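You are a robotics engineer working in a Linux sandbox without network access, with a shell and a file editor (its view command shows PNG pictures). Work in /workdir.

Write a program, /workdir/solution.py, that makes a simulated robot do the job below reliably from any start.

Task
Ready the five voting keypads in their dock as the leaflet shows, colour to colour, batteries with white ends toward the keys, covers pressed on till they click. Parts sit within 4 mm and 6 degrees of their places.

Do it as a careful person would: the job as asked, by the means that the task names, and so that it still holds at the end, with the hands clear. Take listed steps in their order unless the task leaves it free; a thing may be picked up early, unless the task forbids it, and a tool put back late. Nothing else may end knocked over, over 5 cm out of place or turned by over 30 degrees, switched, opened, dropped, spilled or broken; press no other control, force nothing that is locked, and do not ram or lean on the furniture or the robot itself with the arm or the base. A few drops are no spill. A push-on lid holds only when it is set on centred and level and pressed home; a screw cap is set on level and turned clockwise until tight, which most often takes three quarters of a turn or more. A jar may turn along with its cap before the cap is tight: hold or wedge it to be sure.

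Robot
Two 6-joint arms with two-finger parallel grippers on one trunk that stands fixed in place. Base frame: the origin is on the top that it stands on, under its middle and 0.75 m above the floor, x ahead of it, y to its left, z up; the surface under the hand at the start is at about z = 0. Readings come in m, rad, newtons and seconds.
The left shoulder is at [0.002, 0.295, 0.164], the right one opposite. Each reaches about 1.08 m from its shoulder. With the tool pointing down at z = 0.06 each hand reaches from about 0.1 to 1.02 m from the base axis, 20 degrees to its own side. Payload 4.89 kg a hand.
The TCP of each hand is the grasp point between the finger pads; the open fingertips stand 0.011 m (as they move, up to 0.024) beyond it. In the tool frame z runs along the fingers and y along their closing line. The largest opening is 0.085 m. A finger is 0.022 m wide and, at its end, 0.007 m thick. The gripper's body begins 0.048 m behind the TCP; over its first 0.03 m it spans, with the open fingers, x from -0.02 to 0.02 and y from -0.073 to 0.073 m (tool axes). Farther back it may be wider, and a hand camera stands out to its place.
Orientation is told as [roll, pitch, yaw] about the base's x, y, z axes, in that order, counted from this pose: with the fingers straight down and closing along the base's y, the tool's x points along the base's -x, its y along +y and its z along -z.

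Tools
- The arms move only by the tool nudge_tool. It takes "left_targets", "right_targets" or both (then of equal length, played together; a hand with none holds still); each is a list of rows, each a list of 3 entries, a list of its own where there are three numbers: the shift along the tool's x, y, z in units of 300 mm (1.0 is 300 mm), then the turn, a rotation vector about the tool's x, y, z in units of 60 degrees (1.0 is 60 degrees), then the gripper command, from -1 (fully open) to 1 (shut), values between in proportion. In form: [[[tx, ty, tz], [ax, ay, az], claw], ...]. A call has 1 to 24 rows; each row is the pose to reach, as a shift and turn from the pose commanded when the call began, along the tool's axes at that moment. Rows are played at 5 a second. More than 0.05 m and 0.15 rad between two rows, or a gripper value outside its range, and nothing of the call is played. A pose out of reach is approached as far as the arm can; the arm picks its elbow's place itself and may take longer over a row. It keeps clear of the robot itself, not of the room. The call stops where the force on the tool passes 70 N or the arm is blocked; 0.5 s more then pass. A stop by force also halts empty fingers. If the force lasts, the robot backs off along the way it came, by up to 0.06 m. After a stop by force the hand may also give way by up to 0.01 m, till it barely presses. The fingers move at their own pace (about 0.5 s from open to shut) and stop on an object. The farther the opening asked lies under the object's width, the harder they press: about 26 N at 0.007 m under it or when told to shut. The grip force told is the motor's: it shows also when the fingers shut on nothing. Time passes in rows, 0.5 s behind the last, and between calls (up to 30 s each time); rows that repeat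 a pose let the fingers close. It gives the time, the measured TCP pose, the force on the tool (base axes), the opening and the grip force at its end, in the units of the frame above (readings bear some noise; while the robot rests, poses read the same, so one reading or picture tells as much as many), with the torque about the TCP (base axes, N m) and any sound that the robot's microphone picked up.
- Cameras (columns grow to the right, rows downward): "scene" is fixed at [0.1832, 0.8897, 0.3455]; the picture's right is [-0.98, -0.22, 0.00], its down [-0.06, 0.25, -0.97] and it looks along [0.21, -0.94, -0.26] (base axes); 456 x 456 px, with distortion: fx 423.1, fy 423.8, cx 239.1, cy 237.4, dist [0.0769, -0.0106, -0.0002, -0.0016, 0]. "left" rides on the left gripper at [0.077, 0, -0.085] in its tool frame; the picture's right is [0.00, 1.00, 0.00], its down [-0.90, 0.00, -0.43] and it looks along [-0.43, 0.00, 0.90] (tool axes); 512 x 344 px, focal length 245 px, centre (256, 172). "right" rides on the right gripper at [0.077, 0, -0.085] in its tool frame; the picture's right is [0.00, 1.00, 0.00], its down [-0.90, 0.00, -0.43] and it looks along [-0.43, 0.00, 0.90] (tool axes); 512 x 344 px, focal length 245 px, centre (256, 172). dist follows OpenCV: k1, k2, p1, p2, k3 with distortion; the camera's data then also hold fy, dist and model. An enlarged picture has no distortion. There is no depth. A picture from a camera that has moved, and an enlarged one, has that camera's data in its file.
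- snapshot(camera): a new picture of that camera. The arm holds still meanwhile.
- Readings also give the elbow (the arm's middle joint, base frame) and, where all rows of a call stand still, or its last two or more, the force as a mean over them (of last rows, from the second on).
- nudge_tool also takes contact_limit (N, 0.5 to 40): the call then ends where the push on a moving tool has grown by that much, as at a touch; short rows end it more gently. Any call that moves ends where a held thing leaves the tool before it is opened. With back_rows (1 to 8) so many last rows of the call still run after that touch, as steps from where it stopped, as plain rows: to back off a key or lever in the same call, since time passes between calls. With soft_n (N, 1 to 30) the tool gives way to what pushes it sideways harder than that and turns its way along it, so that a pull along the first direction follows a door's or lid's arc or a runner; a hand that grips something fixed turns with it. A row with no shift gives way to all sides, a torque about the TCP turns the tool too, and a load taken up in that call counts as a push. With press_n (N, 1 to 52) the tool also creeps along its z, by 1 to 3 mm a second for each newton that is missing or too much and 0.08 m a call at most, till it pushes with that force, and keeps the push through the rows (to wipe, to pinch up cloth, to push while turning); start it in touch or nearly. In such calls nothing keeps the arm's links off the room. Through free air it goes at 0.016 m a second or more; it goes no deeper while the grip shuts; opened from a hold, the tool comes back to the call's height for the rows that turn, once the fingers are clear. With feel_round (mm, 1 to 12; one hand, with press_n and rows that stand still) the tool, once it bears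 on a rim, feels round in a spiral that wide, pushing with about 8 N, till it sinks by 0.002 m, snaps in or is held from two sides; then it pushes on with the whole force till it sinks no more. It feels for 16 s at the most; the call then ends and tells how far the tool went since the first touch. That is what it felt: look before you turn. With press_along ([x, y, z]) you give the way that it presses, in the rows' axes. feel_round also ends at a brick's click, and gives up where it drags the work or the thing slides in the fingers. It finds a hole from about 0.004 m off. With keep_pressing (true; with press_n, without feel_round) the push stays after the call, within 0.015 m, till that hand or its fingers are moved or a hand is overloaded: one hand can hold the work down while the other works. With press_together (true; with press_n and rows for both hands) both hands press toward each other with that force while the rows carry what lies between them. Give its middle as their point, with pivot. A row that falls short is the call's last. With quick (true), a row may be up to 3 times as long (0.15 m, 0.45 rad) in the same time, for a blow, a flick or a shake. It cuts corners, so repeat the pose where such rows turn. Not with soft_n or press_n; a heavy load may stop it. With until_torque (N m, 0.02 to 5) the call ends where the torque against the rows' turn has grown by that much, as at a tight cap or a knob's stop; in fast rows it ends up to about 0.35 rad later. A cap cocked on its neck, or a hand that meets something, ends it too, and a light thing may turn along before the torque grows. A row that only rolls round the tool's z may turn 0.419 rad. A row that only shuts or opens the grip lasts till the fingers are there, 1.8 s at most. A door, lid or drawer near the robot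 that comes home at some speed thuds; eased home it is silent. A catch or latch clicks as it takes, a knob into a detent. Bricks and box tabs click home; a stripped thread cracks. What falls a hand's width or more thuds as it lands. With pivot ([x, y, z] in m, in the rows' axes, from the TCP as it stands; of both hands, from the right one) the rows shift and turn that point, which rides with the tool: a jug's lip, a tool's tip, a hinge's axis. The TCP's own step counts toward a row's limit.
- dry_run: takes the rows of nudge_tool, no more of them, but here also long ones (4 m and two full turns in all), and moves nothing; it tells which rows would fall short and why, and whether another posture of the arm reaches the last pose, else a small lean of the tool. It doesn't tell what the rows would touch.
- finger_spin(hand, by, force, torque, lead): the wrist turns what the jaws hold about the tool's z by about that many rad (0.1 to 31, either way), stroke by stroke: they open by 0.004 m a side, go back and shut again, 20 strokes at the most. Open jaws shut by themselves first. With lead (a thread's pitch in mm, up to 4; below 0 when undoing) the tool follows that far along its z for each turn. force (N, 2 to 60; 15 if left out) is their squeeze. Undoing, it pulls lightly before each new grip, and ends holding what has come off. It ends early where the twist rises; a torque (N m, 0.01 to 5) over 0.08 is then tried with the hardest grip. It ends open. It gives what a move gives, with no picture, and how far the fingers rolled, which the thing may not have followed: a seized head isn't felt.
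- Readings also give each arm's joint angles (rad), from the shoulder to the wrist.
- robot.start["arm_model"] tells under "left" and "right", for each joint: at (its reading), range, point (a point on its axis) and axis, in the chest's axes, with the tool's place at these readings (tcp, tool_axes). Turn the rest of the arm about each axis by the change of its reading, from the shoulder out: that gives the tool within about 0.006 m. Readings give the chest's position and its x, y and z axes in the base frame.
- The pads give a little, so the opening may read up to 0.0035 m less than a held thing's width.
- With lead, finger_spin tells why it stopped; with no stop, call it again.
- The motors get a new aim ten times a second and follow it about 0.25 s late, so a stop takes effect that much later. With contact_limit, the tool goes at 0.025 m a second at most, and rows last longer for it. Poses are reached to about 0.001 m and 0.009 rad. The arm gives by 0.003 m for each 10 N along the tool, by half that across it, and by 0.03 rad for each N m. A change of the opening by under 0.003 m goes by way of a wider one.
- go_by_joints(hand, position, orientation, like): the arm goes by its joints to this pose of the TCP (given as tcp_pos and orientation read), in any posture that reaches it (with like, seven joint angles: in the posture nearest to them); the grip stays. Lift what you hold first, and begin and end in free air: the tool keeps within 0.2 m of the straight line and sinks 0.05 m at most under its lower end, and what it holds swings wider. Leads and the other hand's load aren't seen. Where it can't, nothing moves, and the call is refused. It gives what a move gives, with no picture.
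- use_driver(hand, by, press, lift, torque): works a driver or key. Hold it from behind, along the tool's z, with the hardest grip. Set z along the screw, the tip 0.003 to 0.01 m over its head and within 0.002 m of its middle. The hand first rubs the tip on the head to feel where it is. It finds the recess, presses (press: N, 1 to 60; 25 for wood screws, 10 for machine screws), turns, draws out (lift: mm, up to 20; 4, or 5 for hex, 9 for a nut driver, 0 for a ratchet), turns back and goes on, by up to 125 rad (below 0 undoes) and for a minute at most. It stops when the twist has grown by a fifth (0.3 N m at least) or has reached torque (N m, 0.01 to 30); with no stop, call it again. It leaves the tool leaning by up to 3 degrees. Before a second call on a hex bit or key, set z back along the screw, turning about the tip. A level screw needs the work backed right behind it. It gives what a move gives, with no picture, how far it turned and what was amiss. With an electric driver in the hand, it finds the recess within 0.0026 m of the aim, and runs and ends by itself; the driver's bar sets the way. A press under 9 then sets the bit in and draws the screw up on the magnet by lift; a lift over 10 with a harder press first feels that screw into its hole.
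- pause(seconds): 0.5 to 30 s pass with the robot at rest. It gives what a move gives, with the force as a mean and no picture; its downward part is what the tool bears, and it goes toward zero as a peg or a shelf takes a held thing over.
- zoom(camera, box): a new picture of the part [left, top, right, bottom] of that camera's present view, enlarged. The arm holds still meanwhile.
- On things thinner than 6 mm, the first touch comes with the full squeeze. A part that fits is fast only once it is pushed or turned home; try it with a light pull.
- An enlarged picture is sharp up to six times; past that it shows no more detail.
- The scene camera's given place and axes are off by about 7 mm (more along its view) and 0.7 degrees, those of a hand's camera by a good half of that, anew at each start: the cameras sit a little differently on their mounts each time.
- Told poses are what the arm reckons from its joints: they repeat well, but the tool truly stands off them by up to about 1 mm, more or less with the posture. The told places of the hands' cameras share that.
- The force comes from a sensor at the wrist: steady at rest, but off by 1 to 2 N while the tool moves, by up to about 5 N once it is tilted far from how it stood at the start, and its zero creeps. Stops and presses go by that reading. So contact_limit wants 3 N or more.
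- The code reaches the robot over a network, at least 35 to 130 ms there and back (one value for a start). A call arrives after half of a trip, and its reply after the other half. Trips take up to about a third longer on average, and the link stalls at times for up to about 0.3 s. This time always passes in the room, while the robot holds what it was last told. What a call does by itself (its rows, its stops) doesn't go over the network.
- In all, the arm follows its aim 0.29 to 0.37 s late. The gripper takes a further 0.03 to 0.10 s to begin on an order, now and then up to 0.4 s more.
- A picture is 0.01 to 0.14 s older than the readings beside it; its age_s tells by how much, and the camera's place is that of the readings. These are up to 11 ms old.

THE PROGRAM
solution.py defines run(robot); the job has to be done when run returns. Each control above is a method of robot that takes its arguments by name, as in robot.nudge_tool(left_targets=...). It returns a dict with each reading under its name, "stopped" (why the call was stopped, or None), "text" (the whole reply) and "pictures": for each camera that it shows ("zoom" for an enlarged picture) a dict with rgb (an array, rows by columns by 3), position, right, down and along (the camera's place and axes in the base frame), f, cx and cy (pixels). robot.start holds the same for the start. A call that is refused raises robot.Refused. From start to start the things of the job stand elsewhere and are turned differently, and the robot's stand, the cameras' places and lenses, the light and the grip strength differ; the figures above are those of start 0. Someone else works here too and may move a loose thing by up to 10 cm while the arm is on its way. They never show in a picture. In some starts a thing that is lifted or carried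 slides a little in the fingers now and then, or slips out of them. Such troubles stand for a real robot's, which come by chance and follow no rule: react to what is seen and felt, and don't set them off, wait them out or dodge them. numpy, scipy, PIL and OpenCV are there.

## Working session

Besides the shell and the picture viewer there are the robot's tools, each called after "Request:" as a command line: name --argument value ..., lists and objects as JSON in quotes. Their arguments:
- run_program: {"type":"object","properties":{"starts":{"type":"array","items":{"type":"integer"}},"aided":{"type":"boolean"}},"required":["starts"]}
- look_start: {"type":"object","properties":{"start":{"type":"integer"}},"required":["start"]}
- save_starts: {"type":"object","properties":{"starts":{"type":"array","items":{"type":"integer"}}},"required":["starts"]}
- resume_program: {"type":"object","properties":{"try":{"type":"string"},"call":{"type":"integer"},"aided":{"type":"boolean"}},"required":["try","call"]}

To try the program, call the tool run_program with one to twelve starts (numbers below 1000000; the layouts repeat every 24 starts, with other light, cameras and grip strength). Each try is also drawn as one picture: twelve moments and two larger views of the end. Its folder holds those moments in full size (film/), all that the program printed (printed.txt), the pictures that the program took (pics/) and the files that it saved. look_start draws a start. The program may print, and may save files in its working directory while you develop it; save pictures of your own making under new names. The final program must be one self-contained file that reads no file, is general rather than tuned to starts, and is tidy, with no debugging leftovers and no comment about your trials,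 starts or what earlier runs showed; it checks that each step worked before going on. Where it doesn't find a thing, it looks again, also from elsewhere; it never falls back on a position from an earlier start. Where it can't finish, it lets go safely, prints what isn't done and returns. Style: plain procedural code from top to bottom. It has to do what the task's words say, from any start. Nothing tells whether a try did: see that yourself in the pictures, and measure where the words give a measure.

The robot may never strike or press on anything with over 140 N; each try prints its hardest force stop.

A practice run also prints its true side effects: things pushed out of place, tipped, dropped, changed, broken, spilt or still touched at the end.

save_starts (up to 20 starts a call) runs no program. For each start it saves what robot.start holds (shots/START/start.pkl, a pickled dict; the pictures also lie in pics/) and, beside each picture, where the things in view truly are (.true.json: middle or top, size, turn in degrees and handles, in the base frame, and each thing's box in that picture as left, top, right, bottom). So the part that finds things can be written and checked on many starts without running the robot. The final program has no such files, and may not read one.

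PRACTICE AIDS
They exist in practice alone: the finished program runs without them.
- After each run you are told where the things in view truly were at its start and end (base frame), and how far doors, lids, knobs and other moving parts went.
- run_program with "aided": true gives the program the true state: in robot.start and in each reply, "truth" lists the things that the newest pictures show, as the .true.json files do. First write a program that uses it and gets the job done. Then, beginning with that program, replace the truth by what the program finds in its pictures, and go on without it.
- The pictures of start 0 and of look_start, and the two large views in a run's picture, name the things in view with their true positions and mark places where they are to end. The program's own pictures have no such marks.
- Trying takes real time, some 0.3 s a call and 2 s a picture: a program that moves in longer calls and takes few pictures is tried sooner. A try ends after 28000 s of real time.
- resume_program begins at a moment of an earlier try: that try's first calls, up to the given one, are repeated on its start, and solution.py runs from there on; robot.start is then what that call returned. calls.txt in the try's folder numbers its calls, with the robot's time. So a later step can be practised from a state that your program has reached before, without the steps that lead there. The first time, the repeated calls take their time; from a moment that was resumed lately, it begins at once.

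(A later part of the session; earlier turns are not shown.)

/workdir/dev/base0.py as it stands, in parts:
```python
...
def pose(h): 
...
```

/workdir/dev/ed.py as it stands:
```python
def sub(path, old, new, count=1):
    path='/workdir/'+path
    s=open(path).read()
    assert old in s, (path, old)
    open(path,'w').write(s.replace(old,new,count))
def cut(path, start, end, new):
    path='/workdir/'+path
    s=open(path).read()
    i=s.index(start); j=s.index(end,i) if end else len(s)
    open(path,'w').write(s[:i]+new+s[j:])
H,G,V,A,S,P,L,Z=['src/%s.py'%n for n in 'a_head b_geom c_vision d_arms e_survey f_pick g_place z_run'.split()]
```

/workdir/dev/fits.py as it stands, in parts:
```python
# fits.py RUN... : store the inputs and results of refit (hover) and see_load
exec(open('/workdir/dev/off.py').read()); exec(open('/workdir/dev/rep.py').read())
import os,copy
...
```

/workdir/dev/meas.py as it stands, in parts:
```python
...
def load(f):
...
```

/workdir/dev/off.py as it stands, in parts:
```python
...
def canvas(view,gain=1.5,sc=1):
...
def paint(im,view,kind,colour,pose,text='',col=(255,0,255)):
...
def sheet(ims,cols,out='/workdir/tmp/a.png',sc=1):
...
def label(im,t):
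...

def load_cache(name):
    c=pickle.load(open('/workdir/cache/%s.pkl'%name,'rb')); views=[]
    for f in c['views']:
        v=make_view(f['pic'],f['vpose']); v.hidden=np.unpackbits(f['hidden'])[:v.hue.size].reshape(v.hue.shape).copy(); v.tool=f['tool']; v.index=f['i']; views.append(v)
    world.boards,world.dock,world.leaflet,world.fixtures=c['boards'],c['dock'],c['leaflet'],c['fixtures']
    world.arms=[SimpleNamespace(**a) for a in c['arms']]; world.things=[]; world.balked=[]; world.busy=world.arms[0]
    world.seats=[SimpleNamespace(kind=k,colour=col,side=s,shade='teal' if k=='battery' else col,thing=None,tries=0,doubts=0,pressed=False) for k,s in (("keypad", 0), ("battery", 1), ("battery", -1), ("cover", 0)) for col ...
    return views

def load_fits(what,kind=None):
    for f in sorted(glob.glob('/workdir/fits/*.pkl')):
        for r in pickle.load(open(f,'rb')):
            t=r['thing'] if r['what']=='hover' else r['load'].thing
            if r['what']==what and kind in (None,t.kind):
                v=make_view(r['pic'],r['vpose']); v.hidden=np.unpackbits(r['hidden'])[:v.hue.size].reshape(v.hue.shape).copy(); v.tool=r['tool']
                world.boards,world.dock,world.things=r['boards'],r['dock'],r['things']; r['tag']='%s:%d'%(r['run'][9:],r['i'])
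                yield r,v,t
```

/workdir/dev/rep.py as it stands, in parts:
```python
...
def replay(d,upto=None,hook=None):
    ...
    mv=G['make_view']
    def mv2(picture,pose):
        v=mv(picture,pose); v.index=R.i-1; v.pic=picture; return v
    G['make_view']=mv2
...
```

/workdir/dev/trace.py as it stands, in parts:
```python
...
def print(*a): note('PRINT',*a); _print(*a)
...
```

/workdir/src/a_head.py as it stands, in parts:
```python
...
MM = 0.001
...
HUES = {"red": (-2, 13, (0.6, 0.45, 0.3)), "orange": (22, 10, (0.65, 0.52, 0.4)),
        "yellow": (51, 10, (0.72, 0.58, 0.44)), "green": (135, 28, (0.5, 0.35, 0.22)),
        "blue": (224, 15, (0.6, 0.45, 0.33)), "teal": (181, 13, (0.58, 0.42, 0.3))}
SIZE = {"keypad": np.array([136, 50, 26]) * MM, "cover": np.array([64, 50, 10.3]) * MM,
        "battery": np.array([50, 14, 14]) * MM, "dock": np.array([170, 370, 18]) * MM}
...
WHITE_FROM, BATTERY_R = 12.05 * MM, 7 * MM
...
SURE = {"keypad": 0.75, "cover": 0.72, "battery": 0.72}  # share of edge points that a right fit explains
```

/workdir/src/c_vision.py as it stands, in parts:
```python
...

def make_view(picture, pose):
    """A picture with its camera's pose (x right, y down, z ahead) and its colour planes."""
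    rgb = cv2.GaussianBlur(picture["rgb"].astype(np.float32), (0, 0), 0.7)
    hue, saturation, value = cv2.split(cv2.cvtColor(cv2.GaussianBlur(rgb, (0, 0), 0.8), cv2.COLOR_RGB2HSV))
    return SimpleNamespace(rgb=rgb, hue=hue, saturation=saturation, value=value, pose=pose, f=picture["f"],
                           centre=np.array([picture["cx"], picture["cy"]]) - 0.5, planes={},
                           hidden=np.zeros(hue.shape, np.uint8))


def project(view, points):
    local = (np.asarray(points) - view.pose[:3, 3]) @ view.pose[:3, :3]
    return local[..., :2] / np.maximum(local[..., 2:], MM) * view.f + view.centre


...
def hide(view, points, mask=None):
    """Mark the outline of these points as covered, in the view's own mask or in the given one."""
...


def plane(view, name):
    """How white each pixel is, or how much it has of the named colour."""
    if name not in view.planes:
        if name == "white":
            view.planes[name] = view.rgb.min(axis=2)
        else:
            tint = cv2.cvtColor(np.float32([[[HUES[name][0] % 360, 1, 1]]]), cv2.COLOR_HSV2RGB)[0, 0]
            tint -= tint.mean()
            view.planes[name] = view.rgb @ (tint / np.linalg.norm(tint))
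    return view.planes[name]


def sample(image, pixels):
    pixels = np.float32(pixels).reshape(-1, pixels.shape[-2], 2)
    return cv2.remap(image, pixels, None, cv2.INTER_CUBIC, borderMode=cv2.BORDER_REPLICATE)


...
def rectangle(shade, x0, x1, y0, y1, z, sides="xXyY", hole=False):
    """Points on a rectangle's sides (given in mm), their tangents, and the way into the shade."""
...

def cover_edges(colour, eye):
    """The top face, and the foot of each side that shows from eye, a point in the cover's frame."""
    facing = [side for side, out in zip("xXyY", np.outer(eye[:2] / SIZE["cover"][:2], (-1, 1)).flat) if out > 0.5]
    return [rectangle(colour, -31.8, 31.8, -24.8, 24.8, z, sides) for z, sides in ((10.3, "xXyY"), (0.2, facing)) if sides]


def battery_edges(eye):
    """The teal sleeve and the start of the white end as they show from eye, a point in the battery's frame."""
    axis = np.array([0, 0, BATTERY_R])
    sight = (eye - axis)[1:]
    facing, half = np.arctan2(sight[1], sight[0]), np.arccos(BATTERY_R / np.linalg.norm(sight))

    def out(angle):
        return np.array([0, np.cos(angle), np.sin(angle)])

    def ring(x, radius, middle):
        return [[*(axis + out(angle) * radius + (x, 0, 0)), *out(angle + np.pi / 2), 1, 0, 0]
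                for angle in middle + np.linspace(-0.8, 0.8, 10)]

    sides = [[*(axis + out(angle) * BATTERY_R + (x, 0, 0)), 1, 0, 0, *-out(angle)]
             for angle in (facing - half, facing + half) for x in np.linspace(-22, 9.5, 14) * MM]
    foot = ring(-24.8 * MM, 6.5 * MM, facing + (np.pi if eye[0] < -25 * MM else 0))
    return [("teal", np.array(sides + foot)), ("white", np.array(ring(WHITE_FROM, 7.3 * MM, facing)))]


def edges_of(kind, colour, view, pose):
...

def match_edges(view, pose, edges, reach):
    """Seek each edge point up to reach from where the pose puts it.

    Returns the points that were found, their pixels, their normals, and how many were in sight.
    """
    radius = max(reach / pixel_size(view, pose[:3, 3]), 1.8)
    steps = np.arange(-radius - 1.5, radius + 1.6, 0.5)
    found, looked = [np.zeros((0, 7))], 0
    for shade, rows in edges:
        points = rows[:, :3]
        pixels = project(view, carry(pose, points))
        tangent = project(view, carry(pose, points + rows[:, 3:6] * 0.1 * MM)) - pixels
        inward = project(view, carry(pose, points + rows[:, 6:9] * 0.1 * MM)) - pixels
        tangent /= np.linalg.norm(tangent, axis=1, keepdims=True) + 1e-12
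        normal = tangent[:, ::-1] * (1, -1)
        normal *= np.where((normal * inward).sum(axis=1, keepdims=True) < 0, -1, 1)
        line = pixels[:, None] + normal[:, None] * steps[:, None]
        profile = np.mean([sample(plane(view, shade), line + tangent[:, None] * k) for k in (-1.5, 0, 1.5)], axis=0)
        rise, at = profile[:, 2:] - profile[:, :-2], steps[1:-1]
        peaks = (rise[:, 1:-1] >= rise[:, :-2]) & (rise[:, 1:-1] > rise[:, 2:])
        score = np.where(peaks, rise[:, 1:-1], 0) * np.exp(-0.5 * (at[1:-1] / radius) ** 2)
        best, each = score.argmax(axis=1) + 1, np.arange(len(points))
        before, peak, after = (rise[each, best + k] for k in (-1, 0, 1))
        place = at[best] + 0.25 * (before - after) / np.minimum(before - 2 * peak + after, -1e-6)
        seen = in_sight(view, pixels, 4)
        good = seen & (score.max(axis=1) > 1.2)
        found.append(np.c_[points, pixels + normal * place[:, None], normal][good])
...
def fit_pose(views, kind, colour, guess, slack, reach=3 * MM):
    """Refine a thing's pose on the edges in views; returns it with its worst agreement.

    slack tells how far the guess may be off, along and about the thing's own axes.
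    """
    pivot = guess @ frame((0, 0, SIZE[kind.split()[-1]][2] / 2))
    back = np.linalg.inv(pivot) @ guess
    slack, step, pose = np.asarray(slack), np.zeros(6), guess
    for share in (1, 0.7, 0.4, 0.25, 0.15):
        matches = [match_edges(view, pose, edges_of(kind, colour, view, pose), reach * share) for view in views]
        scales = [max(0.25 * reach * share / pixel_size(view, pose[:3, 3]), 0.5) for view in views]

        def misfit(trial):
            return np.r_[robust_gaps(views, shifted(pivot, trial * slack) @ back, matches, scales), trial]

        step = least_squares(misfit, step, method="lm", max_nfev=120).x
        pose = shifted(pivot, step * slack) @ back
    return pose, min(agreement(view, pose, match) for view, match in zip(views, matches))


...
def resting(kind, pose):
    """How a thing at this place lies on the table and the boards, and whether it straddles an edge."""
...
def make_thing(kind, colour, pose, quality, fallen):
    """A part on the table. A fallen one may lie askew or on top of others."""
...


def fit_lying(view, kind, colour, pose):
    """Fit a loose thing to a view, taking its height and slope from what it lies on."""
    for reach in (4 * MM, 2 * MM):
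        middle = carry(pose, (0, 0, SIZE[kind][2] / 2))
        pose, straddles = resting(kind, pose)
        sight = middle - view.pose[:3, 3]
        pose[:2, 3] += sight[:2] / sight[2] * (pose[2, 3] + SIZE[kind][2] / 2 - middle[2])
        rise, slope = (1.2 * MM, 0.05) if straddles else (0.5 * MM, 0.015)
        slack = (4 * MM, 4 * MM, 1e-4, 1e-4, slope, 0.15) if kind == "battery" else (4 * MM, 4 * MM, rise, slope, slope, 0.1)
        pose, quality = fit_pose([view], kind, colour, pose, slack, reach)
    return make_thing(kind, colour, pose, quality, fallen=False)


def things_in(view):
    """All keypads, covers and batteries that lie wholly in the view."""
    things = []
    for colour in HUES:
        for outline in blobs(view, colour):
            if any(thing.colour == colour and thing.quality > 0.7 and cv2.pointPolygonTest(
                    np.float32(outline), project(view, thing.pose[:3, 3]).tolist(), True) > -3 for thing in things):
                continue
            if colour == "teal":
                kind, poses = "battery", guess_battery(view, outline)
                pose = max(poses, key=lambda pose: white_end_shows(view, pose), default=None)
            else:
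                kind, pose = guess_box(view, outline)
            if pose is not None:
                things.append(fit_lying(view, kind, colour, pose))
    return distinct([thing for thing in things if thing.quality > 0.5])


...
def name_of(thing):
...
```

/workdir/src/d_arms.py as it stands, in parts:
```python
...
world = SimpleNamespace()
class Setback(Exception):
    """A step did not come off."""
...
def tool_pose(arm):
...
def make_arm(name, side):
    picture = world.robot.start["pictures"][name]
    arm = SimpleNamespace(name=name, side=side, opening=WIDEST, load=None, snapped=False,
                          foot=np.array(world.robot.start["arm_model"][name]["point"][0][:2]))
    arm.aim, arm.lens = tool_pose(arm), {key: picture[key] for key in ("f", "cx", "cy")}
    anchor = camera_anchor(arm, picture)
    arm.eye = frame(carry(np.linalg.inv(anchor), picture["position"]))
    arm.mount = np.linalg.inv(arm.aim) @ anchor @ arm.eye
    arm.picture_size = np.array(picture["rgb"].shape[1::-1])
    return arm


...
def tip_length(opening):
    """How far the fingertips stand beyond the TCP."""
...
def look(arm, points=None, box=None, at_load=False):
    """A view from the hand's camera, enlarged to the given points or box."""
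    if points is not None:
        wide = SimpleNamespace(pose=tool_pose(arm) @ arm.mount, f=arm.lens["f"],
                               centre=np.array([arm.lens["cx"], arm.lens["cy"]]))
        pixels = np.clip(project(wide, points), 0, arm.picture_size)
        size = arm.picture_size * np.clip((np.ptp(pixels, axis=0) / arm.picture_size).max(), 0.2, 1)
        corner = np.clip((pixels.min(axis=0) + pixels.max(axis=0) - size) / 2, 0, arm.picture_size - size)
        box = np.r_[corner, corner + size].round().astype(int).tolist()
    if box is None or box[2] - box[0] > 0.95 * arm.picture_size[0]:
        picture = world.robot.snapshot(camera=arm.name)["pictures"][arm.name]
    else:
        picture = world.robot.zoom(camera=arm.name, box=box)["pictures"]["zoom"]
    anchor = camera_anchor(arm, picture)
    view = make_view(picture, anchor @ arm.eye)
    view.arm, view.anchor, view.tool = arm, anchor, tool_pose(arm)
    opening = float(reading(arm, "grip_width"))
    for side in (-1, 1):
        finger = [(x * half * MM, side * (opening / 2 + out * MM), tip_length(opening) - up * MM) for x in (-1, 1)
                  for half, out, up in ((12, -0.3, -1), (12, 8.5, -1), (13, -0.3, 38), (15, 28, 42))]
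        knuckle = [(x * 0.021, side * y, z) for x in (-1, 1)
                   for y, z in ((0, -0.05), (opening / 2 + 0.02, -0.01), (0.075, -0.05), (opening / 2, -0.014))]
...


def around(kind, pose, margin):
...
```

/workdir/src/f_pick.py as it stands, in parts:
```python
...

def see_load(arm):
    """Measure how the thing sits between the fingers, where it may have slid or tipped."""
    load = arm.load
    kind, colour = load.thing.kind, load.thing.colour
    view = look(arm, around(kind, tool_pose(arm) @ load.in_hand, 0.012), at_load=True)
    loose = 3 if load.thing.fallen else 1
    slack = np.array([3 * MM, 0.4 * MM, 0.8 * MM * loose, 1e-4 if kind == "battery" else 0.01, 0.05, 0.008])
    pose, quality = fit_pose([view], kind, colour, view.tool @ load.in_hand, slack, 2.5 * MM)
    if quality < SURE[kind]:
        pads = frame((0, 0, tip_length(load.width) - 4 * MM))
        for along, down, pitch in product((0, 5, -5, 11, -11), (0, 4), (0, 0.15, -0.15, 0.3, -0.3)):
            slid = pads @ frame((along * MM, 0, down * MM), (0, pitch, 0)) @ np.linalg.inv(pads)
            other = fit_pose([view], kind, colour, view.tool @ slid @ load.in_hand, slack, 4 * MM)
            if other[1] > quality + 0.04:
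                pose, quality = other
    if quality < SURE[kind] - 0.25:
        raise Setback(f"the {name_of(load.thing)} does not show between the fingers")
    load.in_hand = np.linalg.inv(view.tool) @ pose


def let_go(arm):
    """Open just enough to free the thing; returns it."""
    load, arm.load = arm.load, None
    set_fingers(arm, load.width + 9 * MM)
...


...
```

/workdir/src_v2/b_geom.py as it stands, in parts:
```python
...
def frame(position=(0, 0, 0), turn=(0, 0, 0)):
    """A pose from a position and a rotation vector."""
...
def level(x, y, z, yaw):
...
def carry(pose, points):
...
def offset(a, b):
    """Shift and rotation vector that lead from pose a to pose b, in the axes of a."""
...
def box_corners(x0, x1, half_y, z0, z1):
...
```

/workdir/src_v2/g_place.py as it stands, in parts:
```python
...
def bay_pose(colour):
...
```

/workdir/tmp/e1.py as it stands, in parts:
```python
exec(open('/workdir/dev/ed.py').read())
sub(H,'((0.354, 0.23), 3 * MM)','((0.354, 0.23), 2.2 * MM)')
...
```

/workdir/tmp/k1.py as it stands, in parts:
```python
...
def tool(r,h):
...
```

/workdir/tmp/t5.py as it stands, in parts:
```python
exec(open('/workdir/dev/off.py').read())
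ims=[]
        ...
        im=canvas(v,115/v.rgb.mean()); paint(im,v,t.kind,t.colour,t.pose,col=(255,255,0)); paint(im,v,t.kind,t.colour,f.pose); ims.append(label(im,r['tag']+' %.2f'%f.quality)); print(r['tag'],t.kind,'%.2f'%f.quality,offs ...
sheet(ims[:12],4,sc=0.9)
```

View /workdir/tmp/a.png

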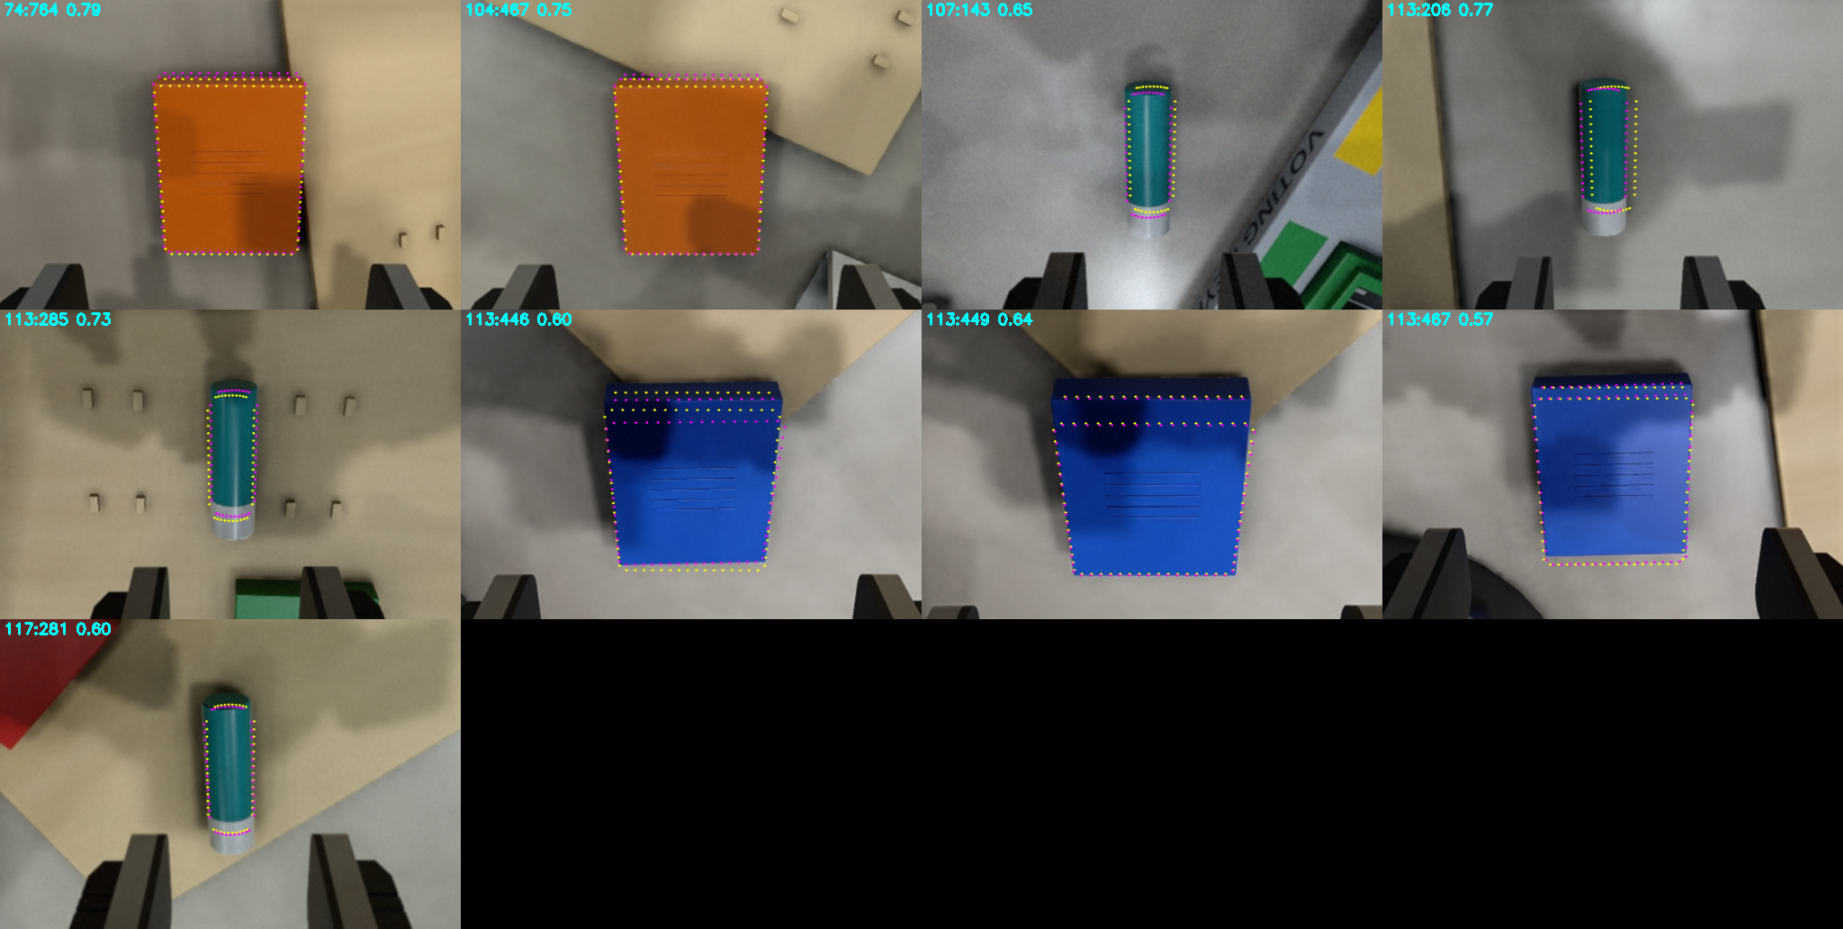

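```bash
cd /workdir && cat > tmp/t6.py <<'EOF'
exec(open('/workdir/dev/off.py').read())
# hover fits from disturbed starts: how often do they reach the same answer?
rng=np.random.default_rng(1)
import collections
res=collections.defaultdict(list)
for n,(r,v,t) in enumerate(load_fits('hover')):
    if r['result'] is None or t.fallen or t.kind=='keypad': continue
    if t.kind=='battery' and n%3 and r['tag'] not in ('107:143','113:206','113:285','117:281'): continue
    fs=[fit_lying(v,t.kind,t.colour,t.pose@level(dx*MM,dy*MM,0,a)) for dx,dy,a in ((0,0,0),(3,1,0.03),(-3,-1,-0.03))]
    best=max(fs,key=lambda f:f.quality)
    d=[np.linalg.norm((f.pose-best.pose)[:2,3])*1000 for f in fs]
    res[t.kind].append([fs[0].quality,best.quality,*d,*offset(r['result'],best.pose)*1000])
    if max(d)>1 or best.quality<0.8: print(r['tag'],t.kind,np.round([f.quality for f in fs],2),np.round(d,1))
for k,a in res.items():
    a=np.array(a); print(k,len(a),'q0 %.3f best %.3f'%tuple(a[:,:2].mean(0)),'off>1mm',(a[:,2:5]>1).sum(0),'vs old median',np.median(a[:,5:],0),'mad',np.median(abs(a[:,5:]),0))
EOF
export OMP_NUM_THREADS=1; timeout 280 python3 tmp/t6.py | tail -2
cat > tmp/e2.py <<'EOF'
exec(open('/workdir/dev/ed.py').read())
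cut(V,'def make_view(','def project(','''def make_view(picture, pose, gains):
    """A picture with its camera's pose (x right, y down, z ahead) and its colour planes."""
    view = SimpleNamespace(raw=picture["rgb"], pose=pose, f=picture["f"],
                           centre=np.array([picture["cx"], picture["cy"]]) - 0.5,
                           hidden=np.zeros(picture["rgb"].shape[:2], np.uint8))
    develop(view, gains)
    return view


def develop(view, gains):
    """Work out a view's colours, with these gains against its camera's colour cast."""
    view.rgb, view.planes = cv2.GaussianBlur(np.float32(view.raw * gains), (0, 0), 0.7), {}
    view.hue, view.saturation, view.value = cv2.split(cv2.cvtColor(cv2.GaussianBlur(view.rgb, (0, 0), 0.8),
                                                                   cv2.COLOR_RGB2HSV))


''')
cut(V,'def plane(','def sample(','''def plane(view, name, unshaded=False):
    """How white each pixel is, or how much it has of the named colour, with or without light and shade."""
    if (name, unshaded) not in view.planes:
        if name == "white":
            image = view.rgb.min(axis=2)
        else:
            tint = cv2.cvtColor(np.float32([[[HUES[name][0] % 360, 1, 1]]]), cv2.COLOR_HSV2RGB)[0, 0]
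            tint -= tint.mean()
            image = view.rgb @ (tint / np.linalg.norm(tint)) * (100 / (view.value + 5) if unshaded else 1)
        view.planes[name, unshaded] = image
    return view.planes[name, unshaded]


''')
cut(V,'def cover_edges(','def battery_edges(','''def cover_edges(colour, eye):
    """The outline as it shows from eye, a point in the cover's frame: the foot of near sides, the top of far ones."""
    outs = np.outer(eye[:2] / SIZE["cover"][:2], (-1, 1)).flat
    return [rectangle(colour, -31.8, 31.8, -24.8, 24.8, 0.2 if out > 0.5 else 10.3, side) for side, out in zip("xXyY", outs)]


''')
sub(V,'def match_edges(view, pose, edges, reach):','def match_edges(view, pose, edges, reach, unshaded=False):')
sub(V,'''        profile = np.mean([sample(plane(view, shade), line + tangent[:, None] * k) for k in (-1.5, 0, 1.5)], axis=0)
''','''        image = plane(view, shade, unshaded)
        profile = np.mean([sample(image, line + tangent[:, None] * k) for k in (-1.5, 0, 1.5)], axis=0)
''')
sub(V,'''        matches = [match_edges(view, pose, edges_of(kind, colour, view, pose), reach * share) for view in views]
''','''        unshaded = kind in ("battery", "cover") and share > 0.3
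        matches = [match_edges(view, pose, edges_of(kind, colour, view, pose), reach * share, unshaded) for view in views]
''')
sub(A,'view = make_view(picture, anchor @ arm.eye)','view = make_view(picture, anchor @ arm.eye, arm.gains)')
sub(A,'load=None, snapped=False,\n','load=None, snapped=False, gains=np.ones(3),\n')
s=open('/workdir/dev/off.py').read().replace("make_view(f['pic'],f['vpose'])","make_view(f['pic'],f['vpose'],1)").replace("make_view(r['pic'],r['vpose'])","make_view(r['pic'],r['vpose'],1)")
open('/workdir/dev/off.py','w').write(s)
s=open('/workdir/dev/rep.py').read().replace("def mv2(picture,pose):","def mv2(picture,pose,*a):").replace("v=mv(picture,pose)","v=mv(picture,pose,*a)").replace("make_view(f['pic'],f['vpose'])","make_view(f['pic'],f['vpose'],1)")
open('/workdir/dev/rep.py','w').write(s)
EOF
python3 tmp/e2.py; timeout 280 python3 tmp/t6.py
```

```text
battery 51 q0 0.975 best 0.993 off>1mm [ 3 39  0] vs old median [ 0.  0.  0.  0.  0. -0.] mad [0. 0. 0. 0. 0. 0.]
cover 86 q0 0.976 best 0.992 off>1mm [4 4 6] vs old median [ 0.  0.  0.  0. -0. -0.] mad [0. 0. 0. 0. 0. 0.]
73:146 battery [1.   0.69 1.  ] [0.  3.6 0. ]
73:373 cover [1.   0.86 1.  ] [0.  1.8 0. ]
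95:168 battery [1.   0.67 1.  ] [0.  4.2 0. ]
95:286 battery [1.   0.71 1.  ] [0.  3.9 0. ]
74:357 battery [1.   0.69 1.  ] [0.  3.7 0. ]
74:593 battery [1.   0.71 1.  ] [0.  3.7 0. ]
74:780 cover [0.86 0.86 1.  ] [1.6 1.6 0. ]
81:332 battery [1.   1.   0.25] [0.  0.  7.8]
81:695 cover [1.   0.84 1.  ] [0.  1.9 0. ]
100:309 battery [1.   0.65 1.  ] [0.  5.6 0. ]
100:353 cover [1.   0.84 1.  ] [0.  1.9 0. ]
100:369 cover [0.83 0.98 0.83] [2. 0. 2.]
102:193 battery [1.   0.75 1.  ] [0. 4. 0.]
102:247 battery [1.   0.71 1.  ] [0.  4.1 0. ]
103:188 battery [1.   0.71 1.  ] [0.  3.9 0. ]
104:304 battery [1.   0.71 1.  ] [0.  3.7 0. ]
104:497 cover [0.84 0.83 1.  ] [1.3 1.2 0. ]
107:143 battery [1.   0.65 1.  ] [0.  3.9 0. ]
107:453 cover [0.86 1.   0.86] [1.4 0.  1.4]
109:430 battery [1.   0.75 1.  ] [0.  3.1 0. ]
109:481 battery [1.   0.69 1.  ] [0. 4. 0.]
113:138 battery [1.   0.67 1.  ] [0.  3.9 0. ]
113:206 battery [1.   0.77 1.  ] [0.  3.3 0. ]
113:265 battery [1.   0.69 1.  ] [0.  3.8 0. ]
113:285 battery [0.73 0.71 0.73] [0.  7.9 0. ]
113:418 cover [1.   0.86 1.  ] [0.  1.6 0. ]
113:446 cover [1.   1.   0.73] [0.  0.  2.5]
113:449 cover [0.81 1.   0.81] [3.5 0.  3.5]
113:467 cover [1.   1.   0.84] [0.  0.  2.9]
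116:276 battery [1.   0.67 1.  ] [0.  4.1 0. ]
117:223 battery [0.98 0.71 0.98] [0.  3.9 0. ]
117:281 battery [0.94 0.6  0.92] [0.  4.4 0. ]
117:470 cover [1.   1.   0.89] [0.  0.  1.9]
96:183 battery [1.   0.71 1.  ] [0. 4. 0.]
96:241 battery [1.   0.73 1.  ] [0.  3.9 0. ]
99:246 battery [1.   0.71 1.  ] [0.  3.5 0. ]
99:454 cover [0.83 0.83 1.  ] [2. 2. 0.]
battery 51 q0 0.992 best 0.992 off>1mm [ 0 23  1] vs old median [-0.001 -0.    -0.    -0.     0.031 -0.011] mad [0.003 0.001 0.001 0.    0.194 0.093]
cover 86 q0 0.989 best 1.000 off>1mm [6 7 6] vs old median [-0.024 -0.001  0.138 -0.058  8.096  0.034] mad [0.028 0.006 0.143 0.675 8.441 0.306]
```

```bash
cd /workdir && python3 - <<'EOF'
exec(open('/workdir/dev/ed.py').read())
sub(V,'for reach in (4 * MM, 2 * MM):','for reach in (7 * MM, 2.5 * MM):')
sub(V,'rise, slope = (1.2 * MM, 0.05) if straddles else (0.5 * MM, 0.015)','rise, slope = (1.2 * MM, 0.05) if straddles else (0.5 * MM, 0.003)')
s=open('tmp/t6.py').read()
s=s.replace("res=collections","ims=[];res=collections").replace("print(r['tag'],t.kind,np.round([f.quality for f in fs],2),np.round(d,1))","""
        print(r['tag'],t.kind,np.round([f.quality for f in fs],2),np.round(d,1))
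        im=canvas(v,115/v.rgb.mean()); paint(im,v,t.kind,t.colour,fs[np.argmax(d)].pose,col=(255,255,0)); paint(im,v,t.kind,t.colour,best.pose); ims.append(label(im,r['tag']))""")+"sheet(ims[:12],4,sc=0.9)\n"
open('tmp/t6.py','w').write(s)
EOF
OMP_NUM_THREADS=1 timeout 280 python3 tmp/t6.py
```

```text
95:286 battery [0.71 0.71 1.  ] [3.9 3.9 0. ]
74:593 battery [0.69 0.69 0.71] [0. 0. 0.]
74:780 cover [0.75 0.75 0.75] [0. 0. 0.]
100:309 battery [0.69 0.69 1.  ] [5.9 5.9 0. ]
100:369 cover [0.75 0.98 0.75] [2.3 0.  2.3]
102:247 battery [0.71 0.71 1.  ] [4.1 4.1 0. ]
104:304 battery [0.71 0.73 1.  ] [3.6 3.6 0. ]
109:430 battery [0.75 0.75 0.75] [0. 0. 0.]
113:265 battery [0.69 0.69 0.69] [0. 0. 0.]
113:285 battery [0.73 0.73 0.73] [0. 0. 0.]
116:276 battery [0.67 0.67 1.  ] [4.1 4.1 0. ]
117:223 battery [0.71 0.71 0.98] [3.9 3.9 0. ]
117:470 cover [0.75 1.   0.75] [2.5 0.  2.5]
96:183 battery [0.71 0.71 1.  ] [4. 4. 0.]
96:241 battery [0.73 0.73 1.  ] [3.9 3.9 0. ]
99:246 battery [0.71 0.71 1.  ] [3.5 3.5 0. ]
99:454 cover [0.75 0.75 0.75] [0. 0. 0.]
battery 51 q0 0.924 best 0.976 off>1mm [9 9 0] vs old median [-0.008 -0.    -0.     0.     1.098 -0.018] mad [0.025 0.001 0.002 0.    2.663 0.138]
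cover 86 q0 0.985 best 0.991 off>1mm [2 0 2] vs old median [-0.003  0.001  0.084  0.258  6.367  0.112] mad [0.022 0.009 0.097 1.277 6.578 0.327]
```

View /workdir/tmp/a.png

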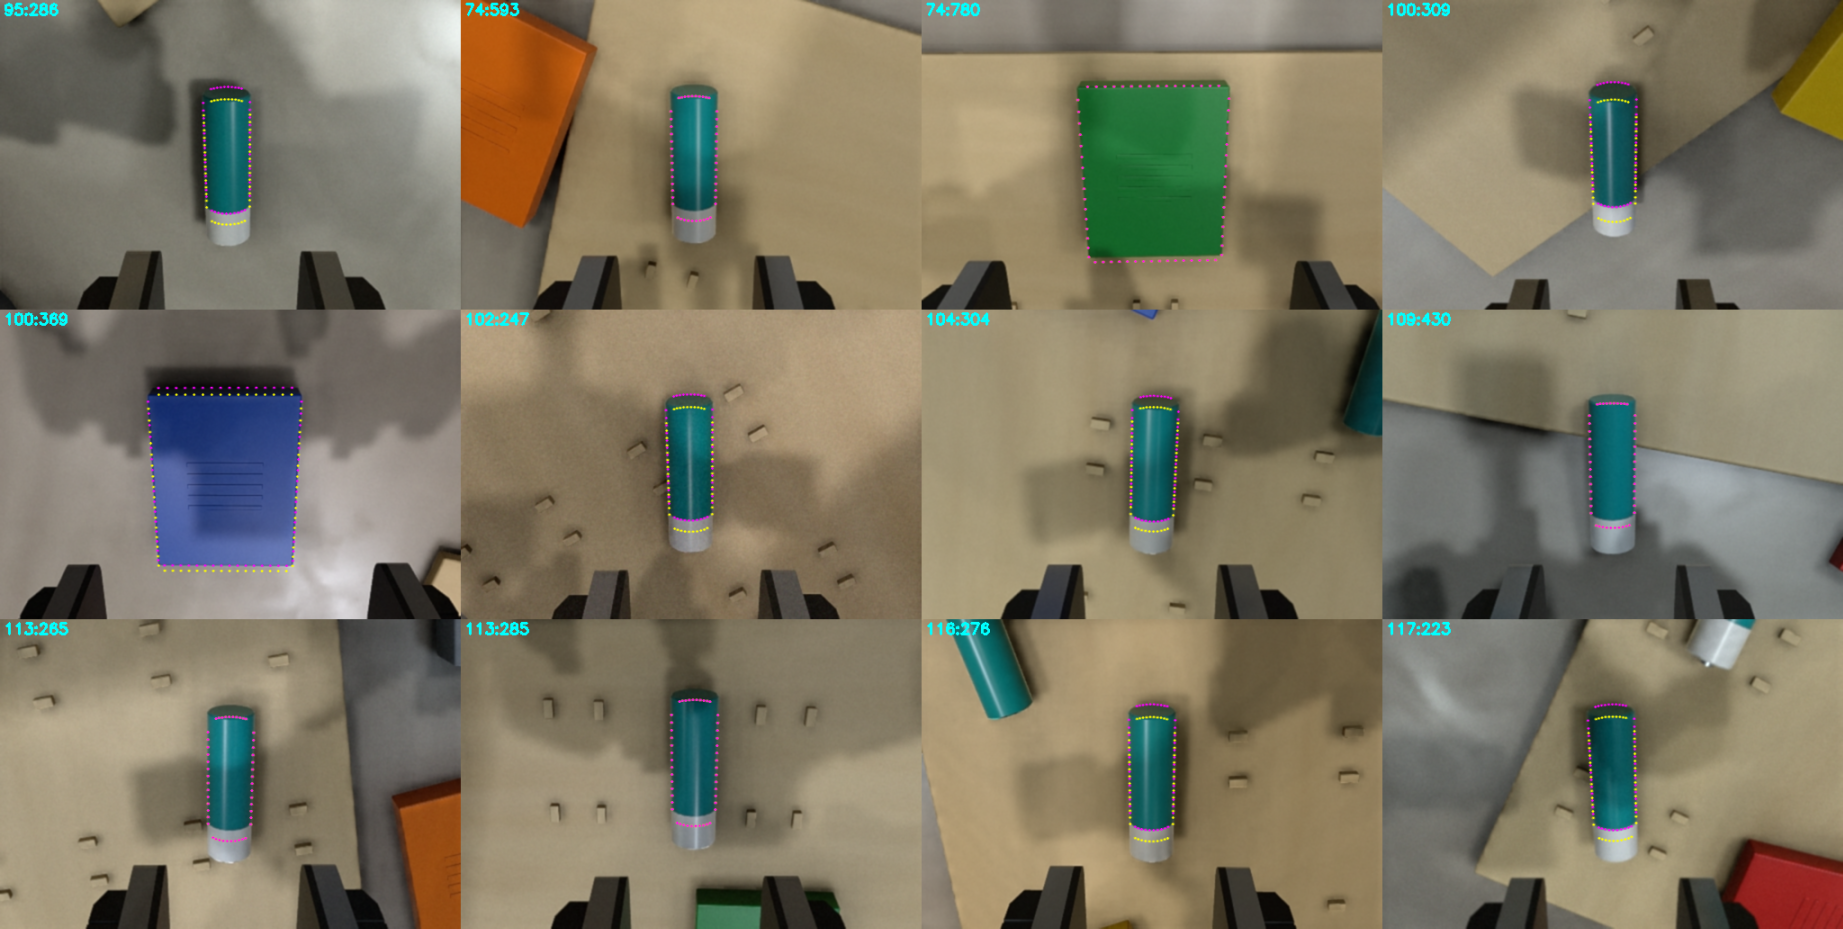

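```bash
cd /workdir && python3 - <<'EOF'
exec(open('/workdir/dev/ed.py').read())
sub(V,'''    def ring(x, radius, middle):
        return [[*(axis + out(angle) * radius + (x, 0, 0)), *out(angle + np.pi / 2), 1, 0, 0]
                for angle in middle + np.linspace(-0.8, 0.8, 10)]''','''    def ring(x, radius, middle, count):
        return [[*(axis + out(angle) * radius + (x, 0, 0)), *out(angle + np.pi / 2), 1, 0, 0]
                for angle in middle + np.linspace(-0.8, 0.8, count)]''')
sub(V,'facing + (np.pi if eye[0] < -25 * MM else 0))','facing + (np.pi if eye[0] < -25 * MM else 0), 7)')
sub(V,'ring(WHITE_FROM, 7.3 * MM, facing)','ring(WHITE_FROM, 7.3 * MM, facing, 14)')
sub(V,'for reach in (7 * MM, 2.5 * MM):','for reach in (5 * MM, 2 * MM):')
cut(V,'def fit_lying(','def things_in(','''def fit_resting(view, kind, colour, pose):
    """Fit a loose thing to a view, taking its height and slope from what it lies on."""
    for reach in (5 * MM, 2 * MM):
        middle = carry(pose, (0, 0, SIZE[kind][2] / 2))
        pose, straddles = resting(kind, pose)
        sight = middle - view.pose[:3, 3]
        pose[:2, 3] += sight[:2] / sight[2] * (pose[2, 3] + SIZE[kind][2] / 2 - middle[2])
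        rise, slope = (1.2 * MM, 0.05) if straddles else (0.5 * MM, 0.003)
        slack = (4 * MM, 4 * MM, 1e-4, 1e-4, slope, 0.15) if kind == "battery" else (4 * MM, 4 * MM, rise, slope, slope, 0.1)
        pose, quality = fit_pose([view], kind, colour, pose, slack, reach)
    return pose, quality


def best_fit(fit, guess):
    """The best of a fit's results from guess and from beside it, since shading can pass for an end of a part."""
    best = fit(guess)
    for x, y in ((3, 0), (-3, 0), (0, 2), (0, -2)):
        if 0.4 < best[1] < 0.88:
            best = max(best, fit(best[0] @ frame((x * MM, y * MM, 0))), key=lambda result: result[1])
    return best


def fit_lying(view, kind, colour, guess):
    return make_thing(kind, colour, *best_fit(lambda pose: fit_resting(view, kind, colour, pose), guess), fallen=False)


''')
EOF
OMP_NUM_THREADS=1 timeout 280 python3 tmp/t6.py
cat > tmp/t7.py <<'EOF'
exec(open('/workdir/dev/off.py').read())
# in-hand fits with the present code
import collections,copy
res=collections.defaultdict(list); ims=[]
world.seats=[]
for r,v,t in load_fits('load',sys.argv[1] if len(sys.argv)>1 else None):
    arm=SimpleNamespace(load=copy.deepcopy(r['load']))
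    look=lambda *a,**k:v; tool_pose=lambda a:v.tool
    QS=[]; fp=fit_pose
    def fit_pose(*a,**k):
        x=fp(*a,**k); QS.append(x[1]); return x
    try: see_load(arm)
    except Setback as e: print(e)
    fit_pose=fp
    o=offset(r['load'].in_hand,arm.load.in_hand)*1000; old=offset(r['load'].in_hand,r['result'])*1000
    res[t.kind].append([max(QS),*o,*old])
    if len(QS)>1 or abs(o[2])>1.5 or abs(o[4])>40 or abs(o[0])>1.5 or abs(old[4])>60:
        print(r['tag'],t.kind,'fallen'*t.fallen,'q %.2f>%.2f/%d'%(QS[0],max(QS),len(QS)),o[[0,2,4]].round(1),'old',old[[0,2,4]].round(1))
        im=canvas(v,115/v.rgb.mean()); paint(im,v,t.kind,t.colour,v.tool@r['load'].in_hand,col=(255,255,0)); paint(im,v,t.kind,t.colour,v.tool@arm.load.in_hand); ims.append(label(im,r['tag']))
for k,a in res.items():
    a=np.array(a); print(k,len(a),'q %.3f'%a[:,0].mean(),'median',np.median(a[:,1:7],0),'mad',np.median(abs(a[:,1:7]-np.median(a[:,1:7],0)),0),'\n   old median',np.median(a[:,7:],0),'mad',np.median(abs(a[:,7:]-np.median(a[:,7:],0)),0))
if ims: sheet(ims[:16],4,sc=0.85)
EOF
OMP_NUM_THREADS=1 timeout 280 python3 tmp/t7.py cover
```

```text
107:453 cover [0.88 1.   0.88] [1.4 0.  1.4]
113:285 battery [1.   0.76 1.  ] [ 0.  11.3  0. ]
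117:281 battery [0.94 0.63 0.9 ] [ 0.  11.1  0. ]
99:454 cover [0.75 0.75 1.  ] [2.4 2.4 0. ]
battery 51 q0 0.998 best 0.998 off>1mm [0 2 0] vs old median [-0.001  0.    -0.     0.     1.037  0.007] mad [0.019 0.001 0.002 0.    2.52  0.101]
cover 86 q0 0.995 best 1.000 off>1mm [2 1 1] vs old median [-0.003  0.001  0.086  0.255  6.353  0.106] mad [0.021 0.009 0.094 1.195 6.549 0.339]
74:770 cover  q 0.92>0.92/1 [ 1.6 -1.3 69.8] old [  0.3   1.  109.7]
107:379 cover  q 0.82>0.82/1 [ -2.4   0.9 -41. ] old [ 0.1 -0.4 -2.9]
107:461 cover  q 0.98>0.98/1 [ -1.7  -1.5 -50.6] old [ 0.2 -0.6  3.9]
113:424 cover  q 0.75>0.75/1 [ -1.4   0.7 -25.9] old [ -2.2   0.3 -88. ]
113:475 cover  q 1.00>1.00/1 [ 3.1 -0.4  8.3] old [ 2.8 -0.8 14.6]
116:425 cover  q 0.89>0.89/1 [ -1.9   0.7 -42.9] old [   8.6    1.5 -439.8]
116:451 cover fallen q 0.88>0.88/1 [ -1.8   0.2 -51. ] old [ 0.7 -0.8 13.5]
116:465 cover  q 0.67>0.68/51 [ -1.7   0.8 -46.7] old [ 0.1 -0.1 -3.1]
99:434 cover  q 0.85>0.85/1 [ -1.9   0.4 -47.4] old [ 0.4 -0.6  6. ]
99:461 cover  q 0.71>0.85/51 [ -1.7   0.8 -33.3] old [  -0.2   -3.7 -210.8]
cover 75 q 0.922 median [ 0.017 -0.074 -0.137  0.233  1.756 -0.807] mad [0.244 0.126 0.188 3.624 3.576 1.977] 
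   old median [ 0.113 -0.077 -0.287  0.239 -0.384 -0.945] mad [0.22  0.127 0.177 3.26  4.94  1.617]
```

View /workdir/tmp/a.png

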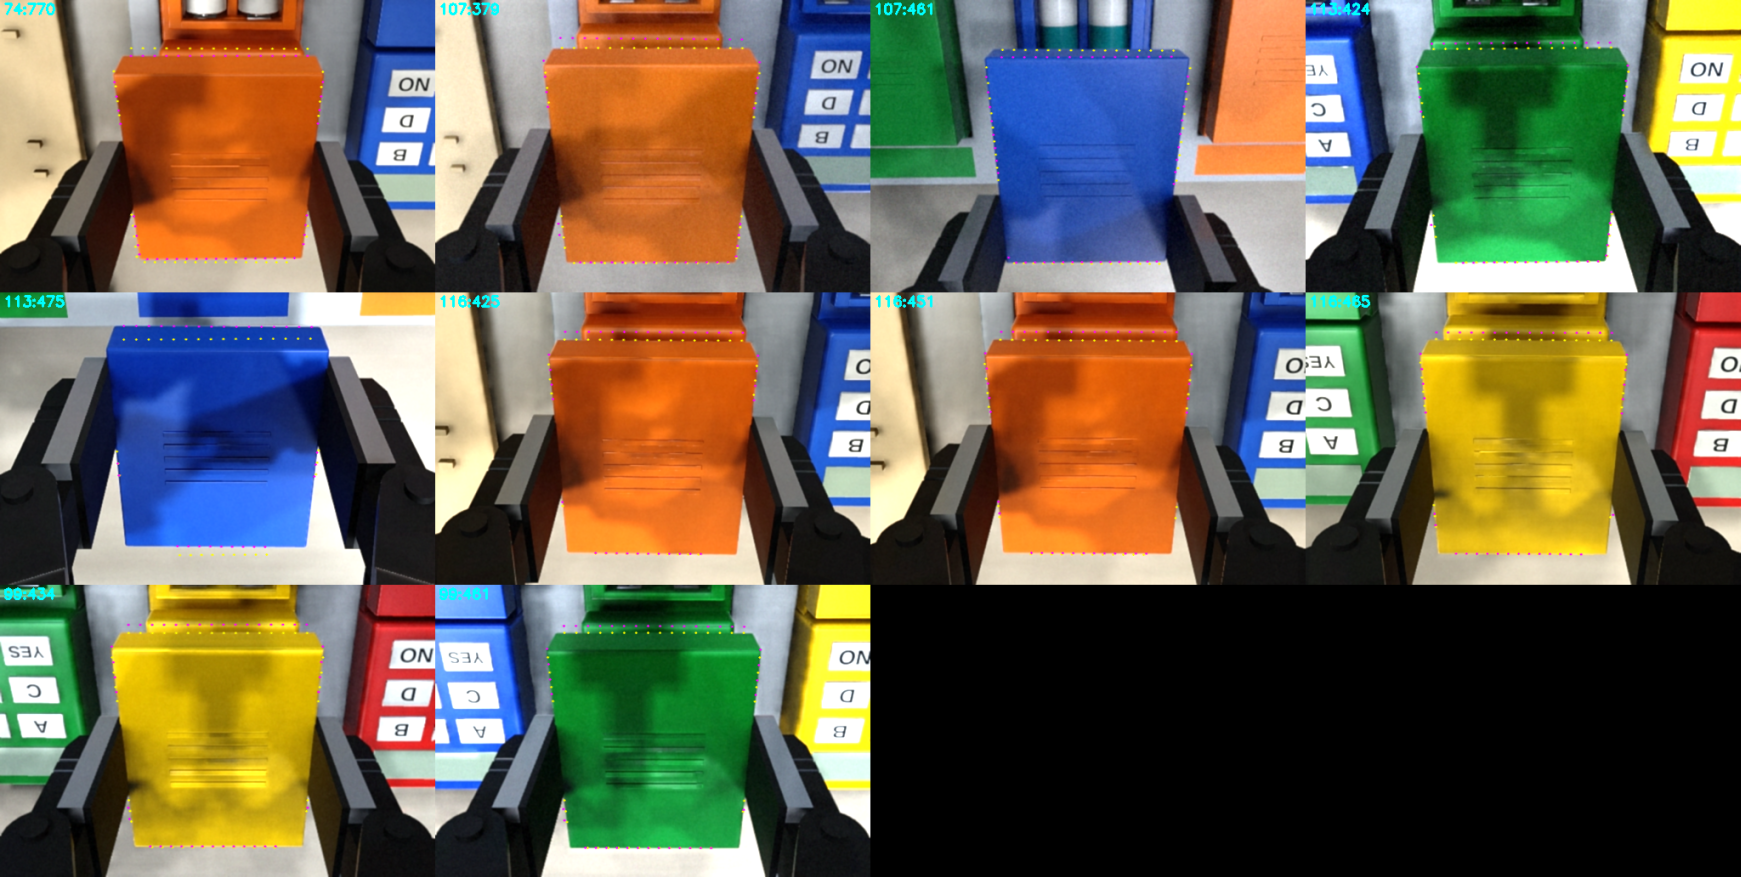

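```bash
cd /workdir && python3 - <<'EOF'
exec(open('/workdir/dev/ed.py').read())
cut(P,'def see_load(','def let_go(','''def see_load(arm):
    """Measure how the thing sits between the fingers, where it may have slid or tipped."""
    load = arm.load
    kind, colour = load.thing.kind, load.thing.colour
    view = look(arm, around(kind, tool_pose(arm) @ load.in_hand, 0.012), at_load=True)
    if kind == "cover":
        hide(view, carry(bay_pose(colour), box_corners(-0.09, 0.07, 0.0265, 0.01, 0.026)))
    loose = 3 if load.thing.fallen else 1
    slack = np.array([3 * MM, 0.4 * MM, 0.8 * MM * loose, 1e-4 if kind == "battery" else 0.01, 0.05, 0.008])
    pose, quality = fit_pose([view], kind, colour, view.tool @ load.in_hand, slack, 2.5 * MM)
    if quality < SURE[kind]:
        pads = frame((0, 0, tip_length(load.width) - 4 * MM))
        for along, down, pitch in product((0, 5, -5, 11, -11), (0, 4), (0, 0.15, -0.15, 0.3, -0.3)):
            slid = pads @ frame((along * MM, 0, down * MM), (0, pitch, 0)) @ np.linalg.inv(pads)
            other = fit_pose([view], kind, colour, view.tool @ slid @ load.in_hand, slack, 4 * MM)
            if other[1] > quality + 0.04:
                pose, quality = other
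    if quality < SURE[kind] - 0.25:
        raise Setback(f"the {name_of(load.thing)} does not show between the fingers")
    load.in_hand = np.linalg.inv(view.tool) @ pose


''')
EOF
cat > tmp/t8.py <<'EOF'
exec(open('/workdir/dev/off.py').read())
# in-hand fits with simulated slips (the prior is moved the other way)
import collections,copy
res=collections.defaultdict(list)
kind=sys.argv[1]; every=int(sys.argv[2])
for n,(r,v,t) in enumerate(load_fits('load',kind)):
    if n%every: continue
    look=lambda *a,**k:v; tool_pose=lambda a:v.tool
    ref=None
    for name,(dx,dz,dp) in dict(none=(0,0,0),down=(0,3.5,0),down2=(0,2,0),along=(3,0,0),back=(-3,0,0),tip=(0,1,0.12),tip2=(0,1,-0.12)).items():
        arm=SimpleNamespace(load=copy.deepcopy(r['load']))
        pads = frame((0, 0, tip_length(arm.load.width) - 4 * MM))
        if ref is not None: arm.load.in_hand=pads@frame((-dx*MM,0,-dz*MM),(0,-dp,0))@np.linalg.inv(pads)@ref
        QS=[]; fp=fit_pose
        def fit_pose(*a,**k):
            x=fp(*a,**k); QS.append(x[1]); return x
        try: see_load(arm)
        except Setback as e: print(e)
        fit_pose=fp
        o=offset(r['load'].in_hand if ref is None else ref,arm.load.in_hand)*1000
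        if ref is None: ref=arm.load.in_hand
        res[name].append([QS[0],max(QS),len(QS)>1,*abs(o[[0,2,4]])])
        if abs(o[0])>1.5 or abs(o[2])>1.5 or abs(o[4])>50: res[name+' bad'].append(r['tag'])
for k,a in res.items():
    if 'bad' in k: print(k,len(a),a[:8]); continue
    a=np.array(a); print(k,len(a),'mean',a.mean(0).round(2),'max',a[:,3:].max(0).round(1))
EOF
OMP_NUM_THREADS=1 timeout 560 python3 tmp/t8.py cover 2
```

```text
none 38 mean [0.98 0.98 0.   0.23 0.29 5.07] max [ 1.1  0.8 20.2]
down 38 mean [0.81 0.97 0.29 0.12 0.14 2.46] max [ 1.2  2.  37.9]
down2 38 mean [0.98 0.98 0.   0.05 0.07 1.01] max [ 0.7  1.1 21.6]
along 38 mean [ 0.94  0.95  0.03  0.67  0.21 17.17] max [ 3.8  1.8 98.9]
back 38 mean [0.98 0.98 0.   0.01 0.01 0.22] max [0.  0.1 1. ]
tip 38 mean [0.84 0.98 0.26 0.03 0.03 0.51] max [0.3 0.2 5.9]
tip2 38 mean [0.98 0.98 0.   0.02 0.04 1.07] max [ 0.5  0.9 16.6]
along bad 8 ['74:751', '100:359', '102:379', '107:461', '109:523', '117:435', '117:547', '96:361']
down bad 1 ['100:396']
```

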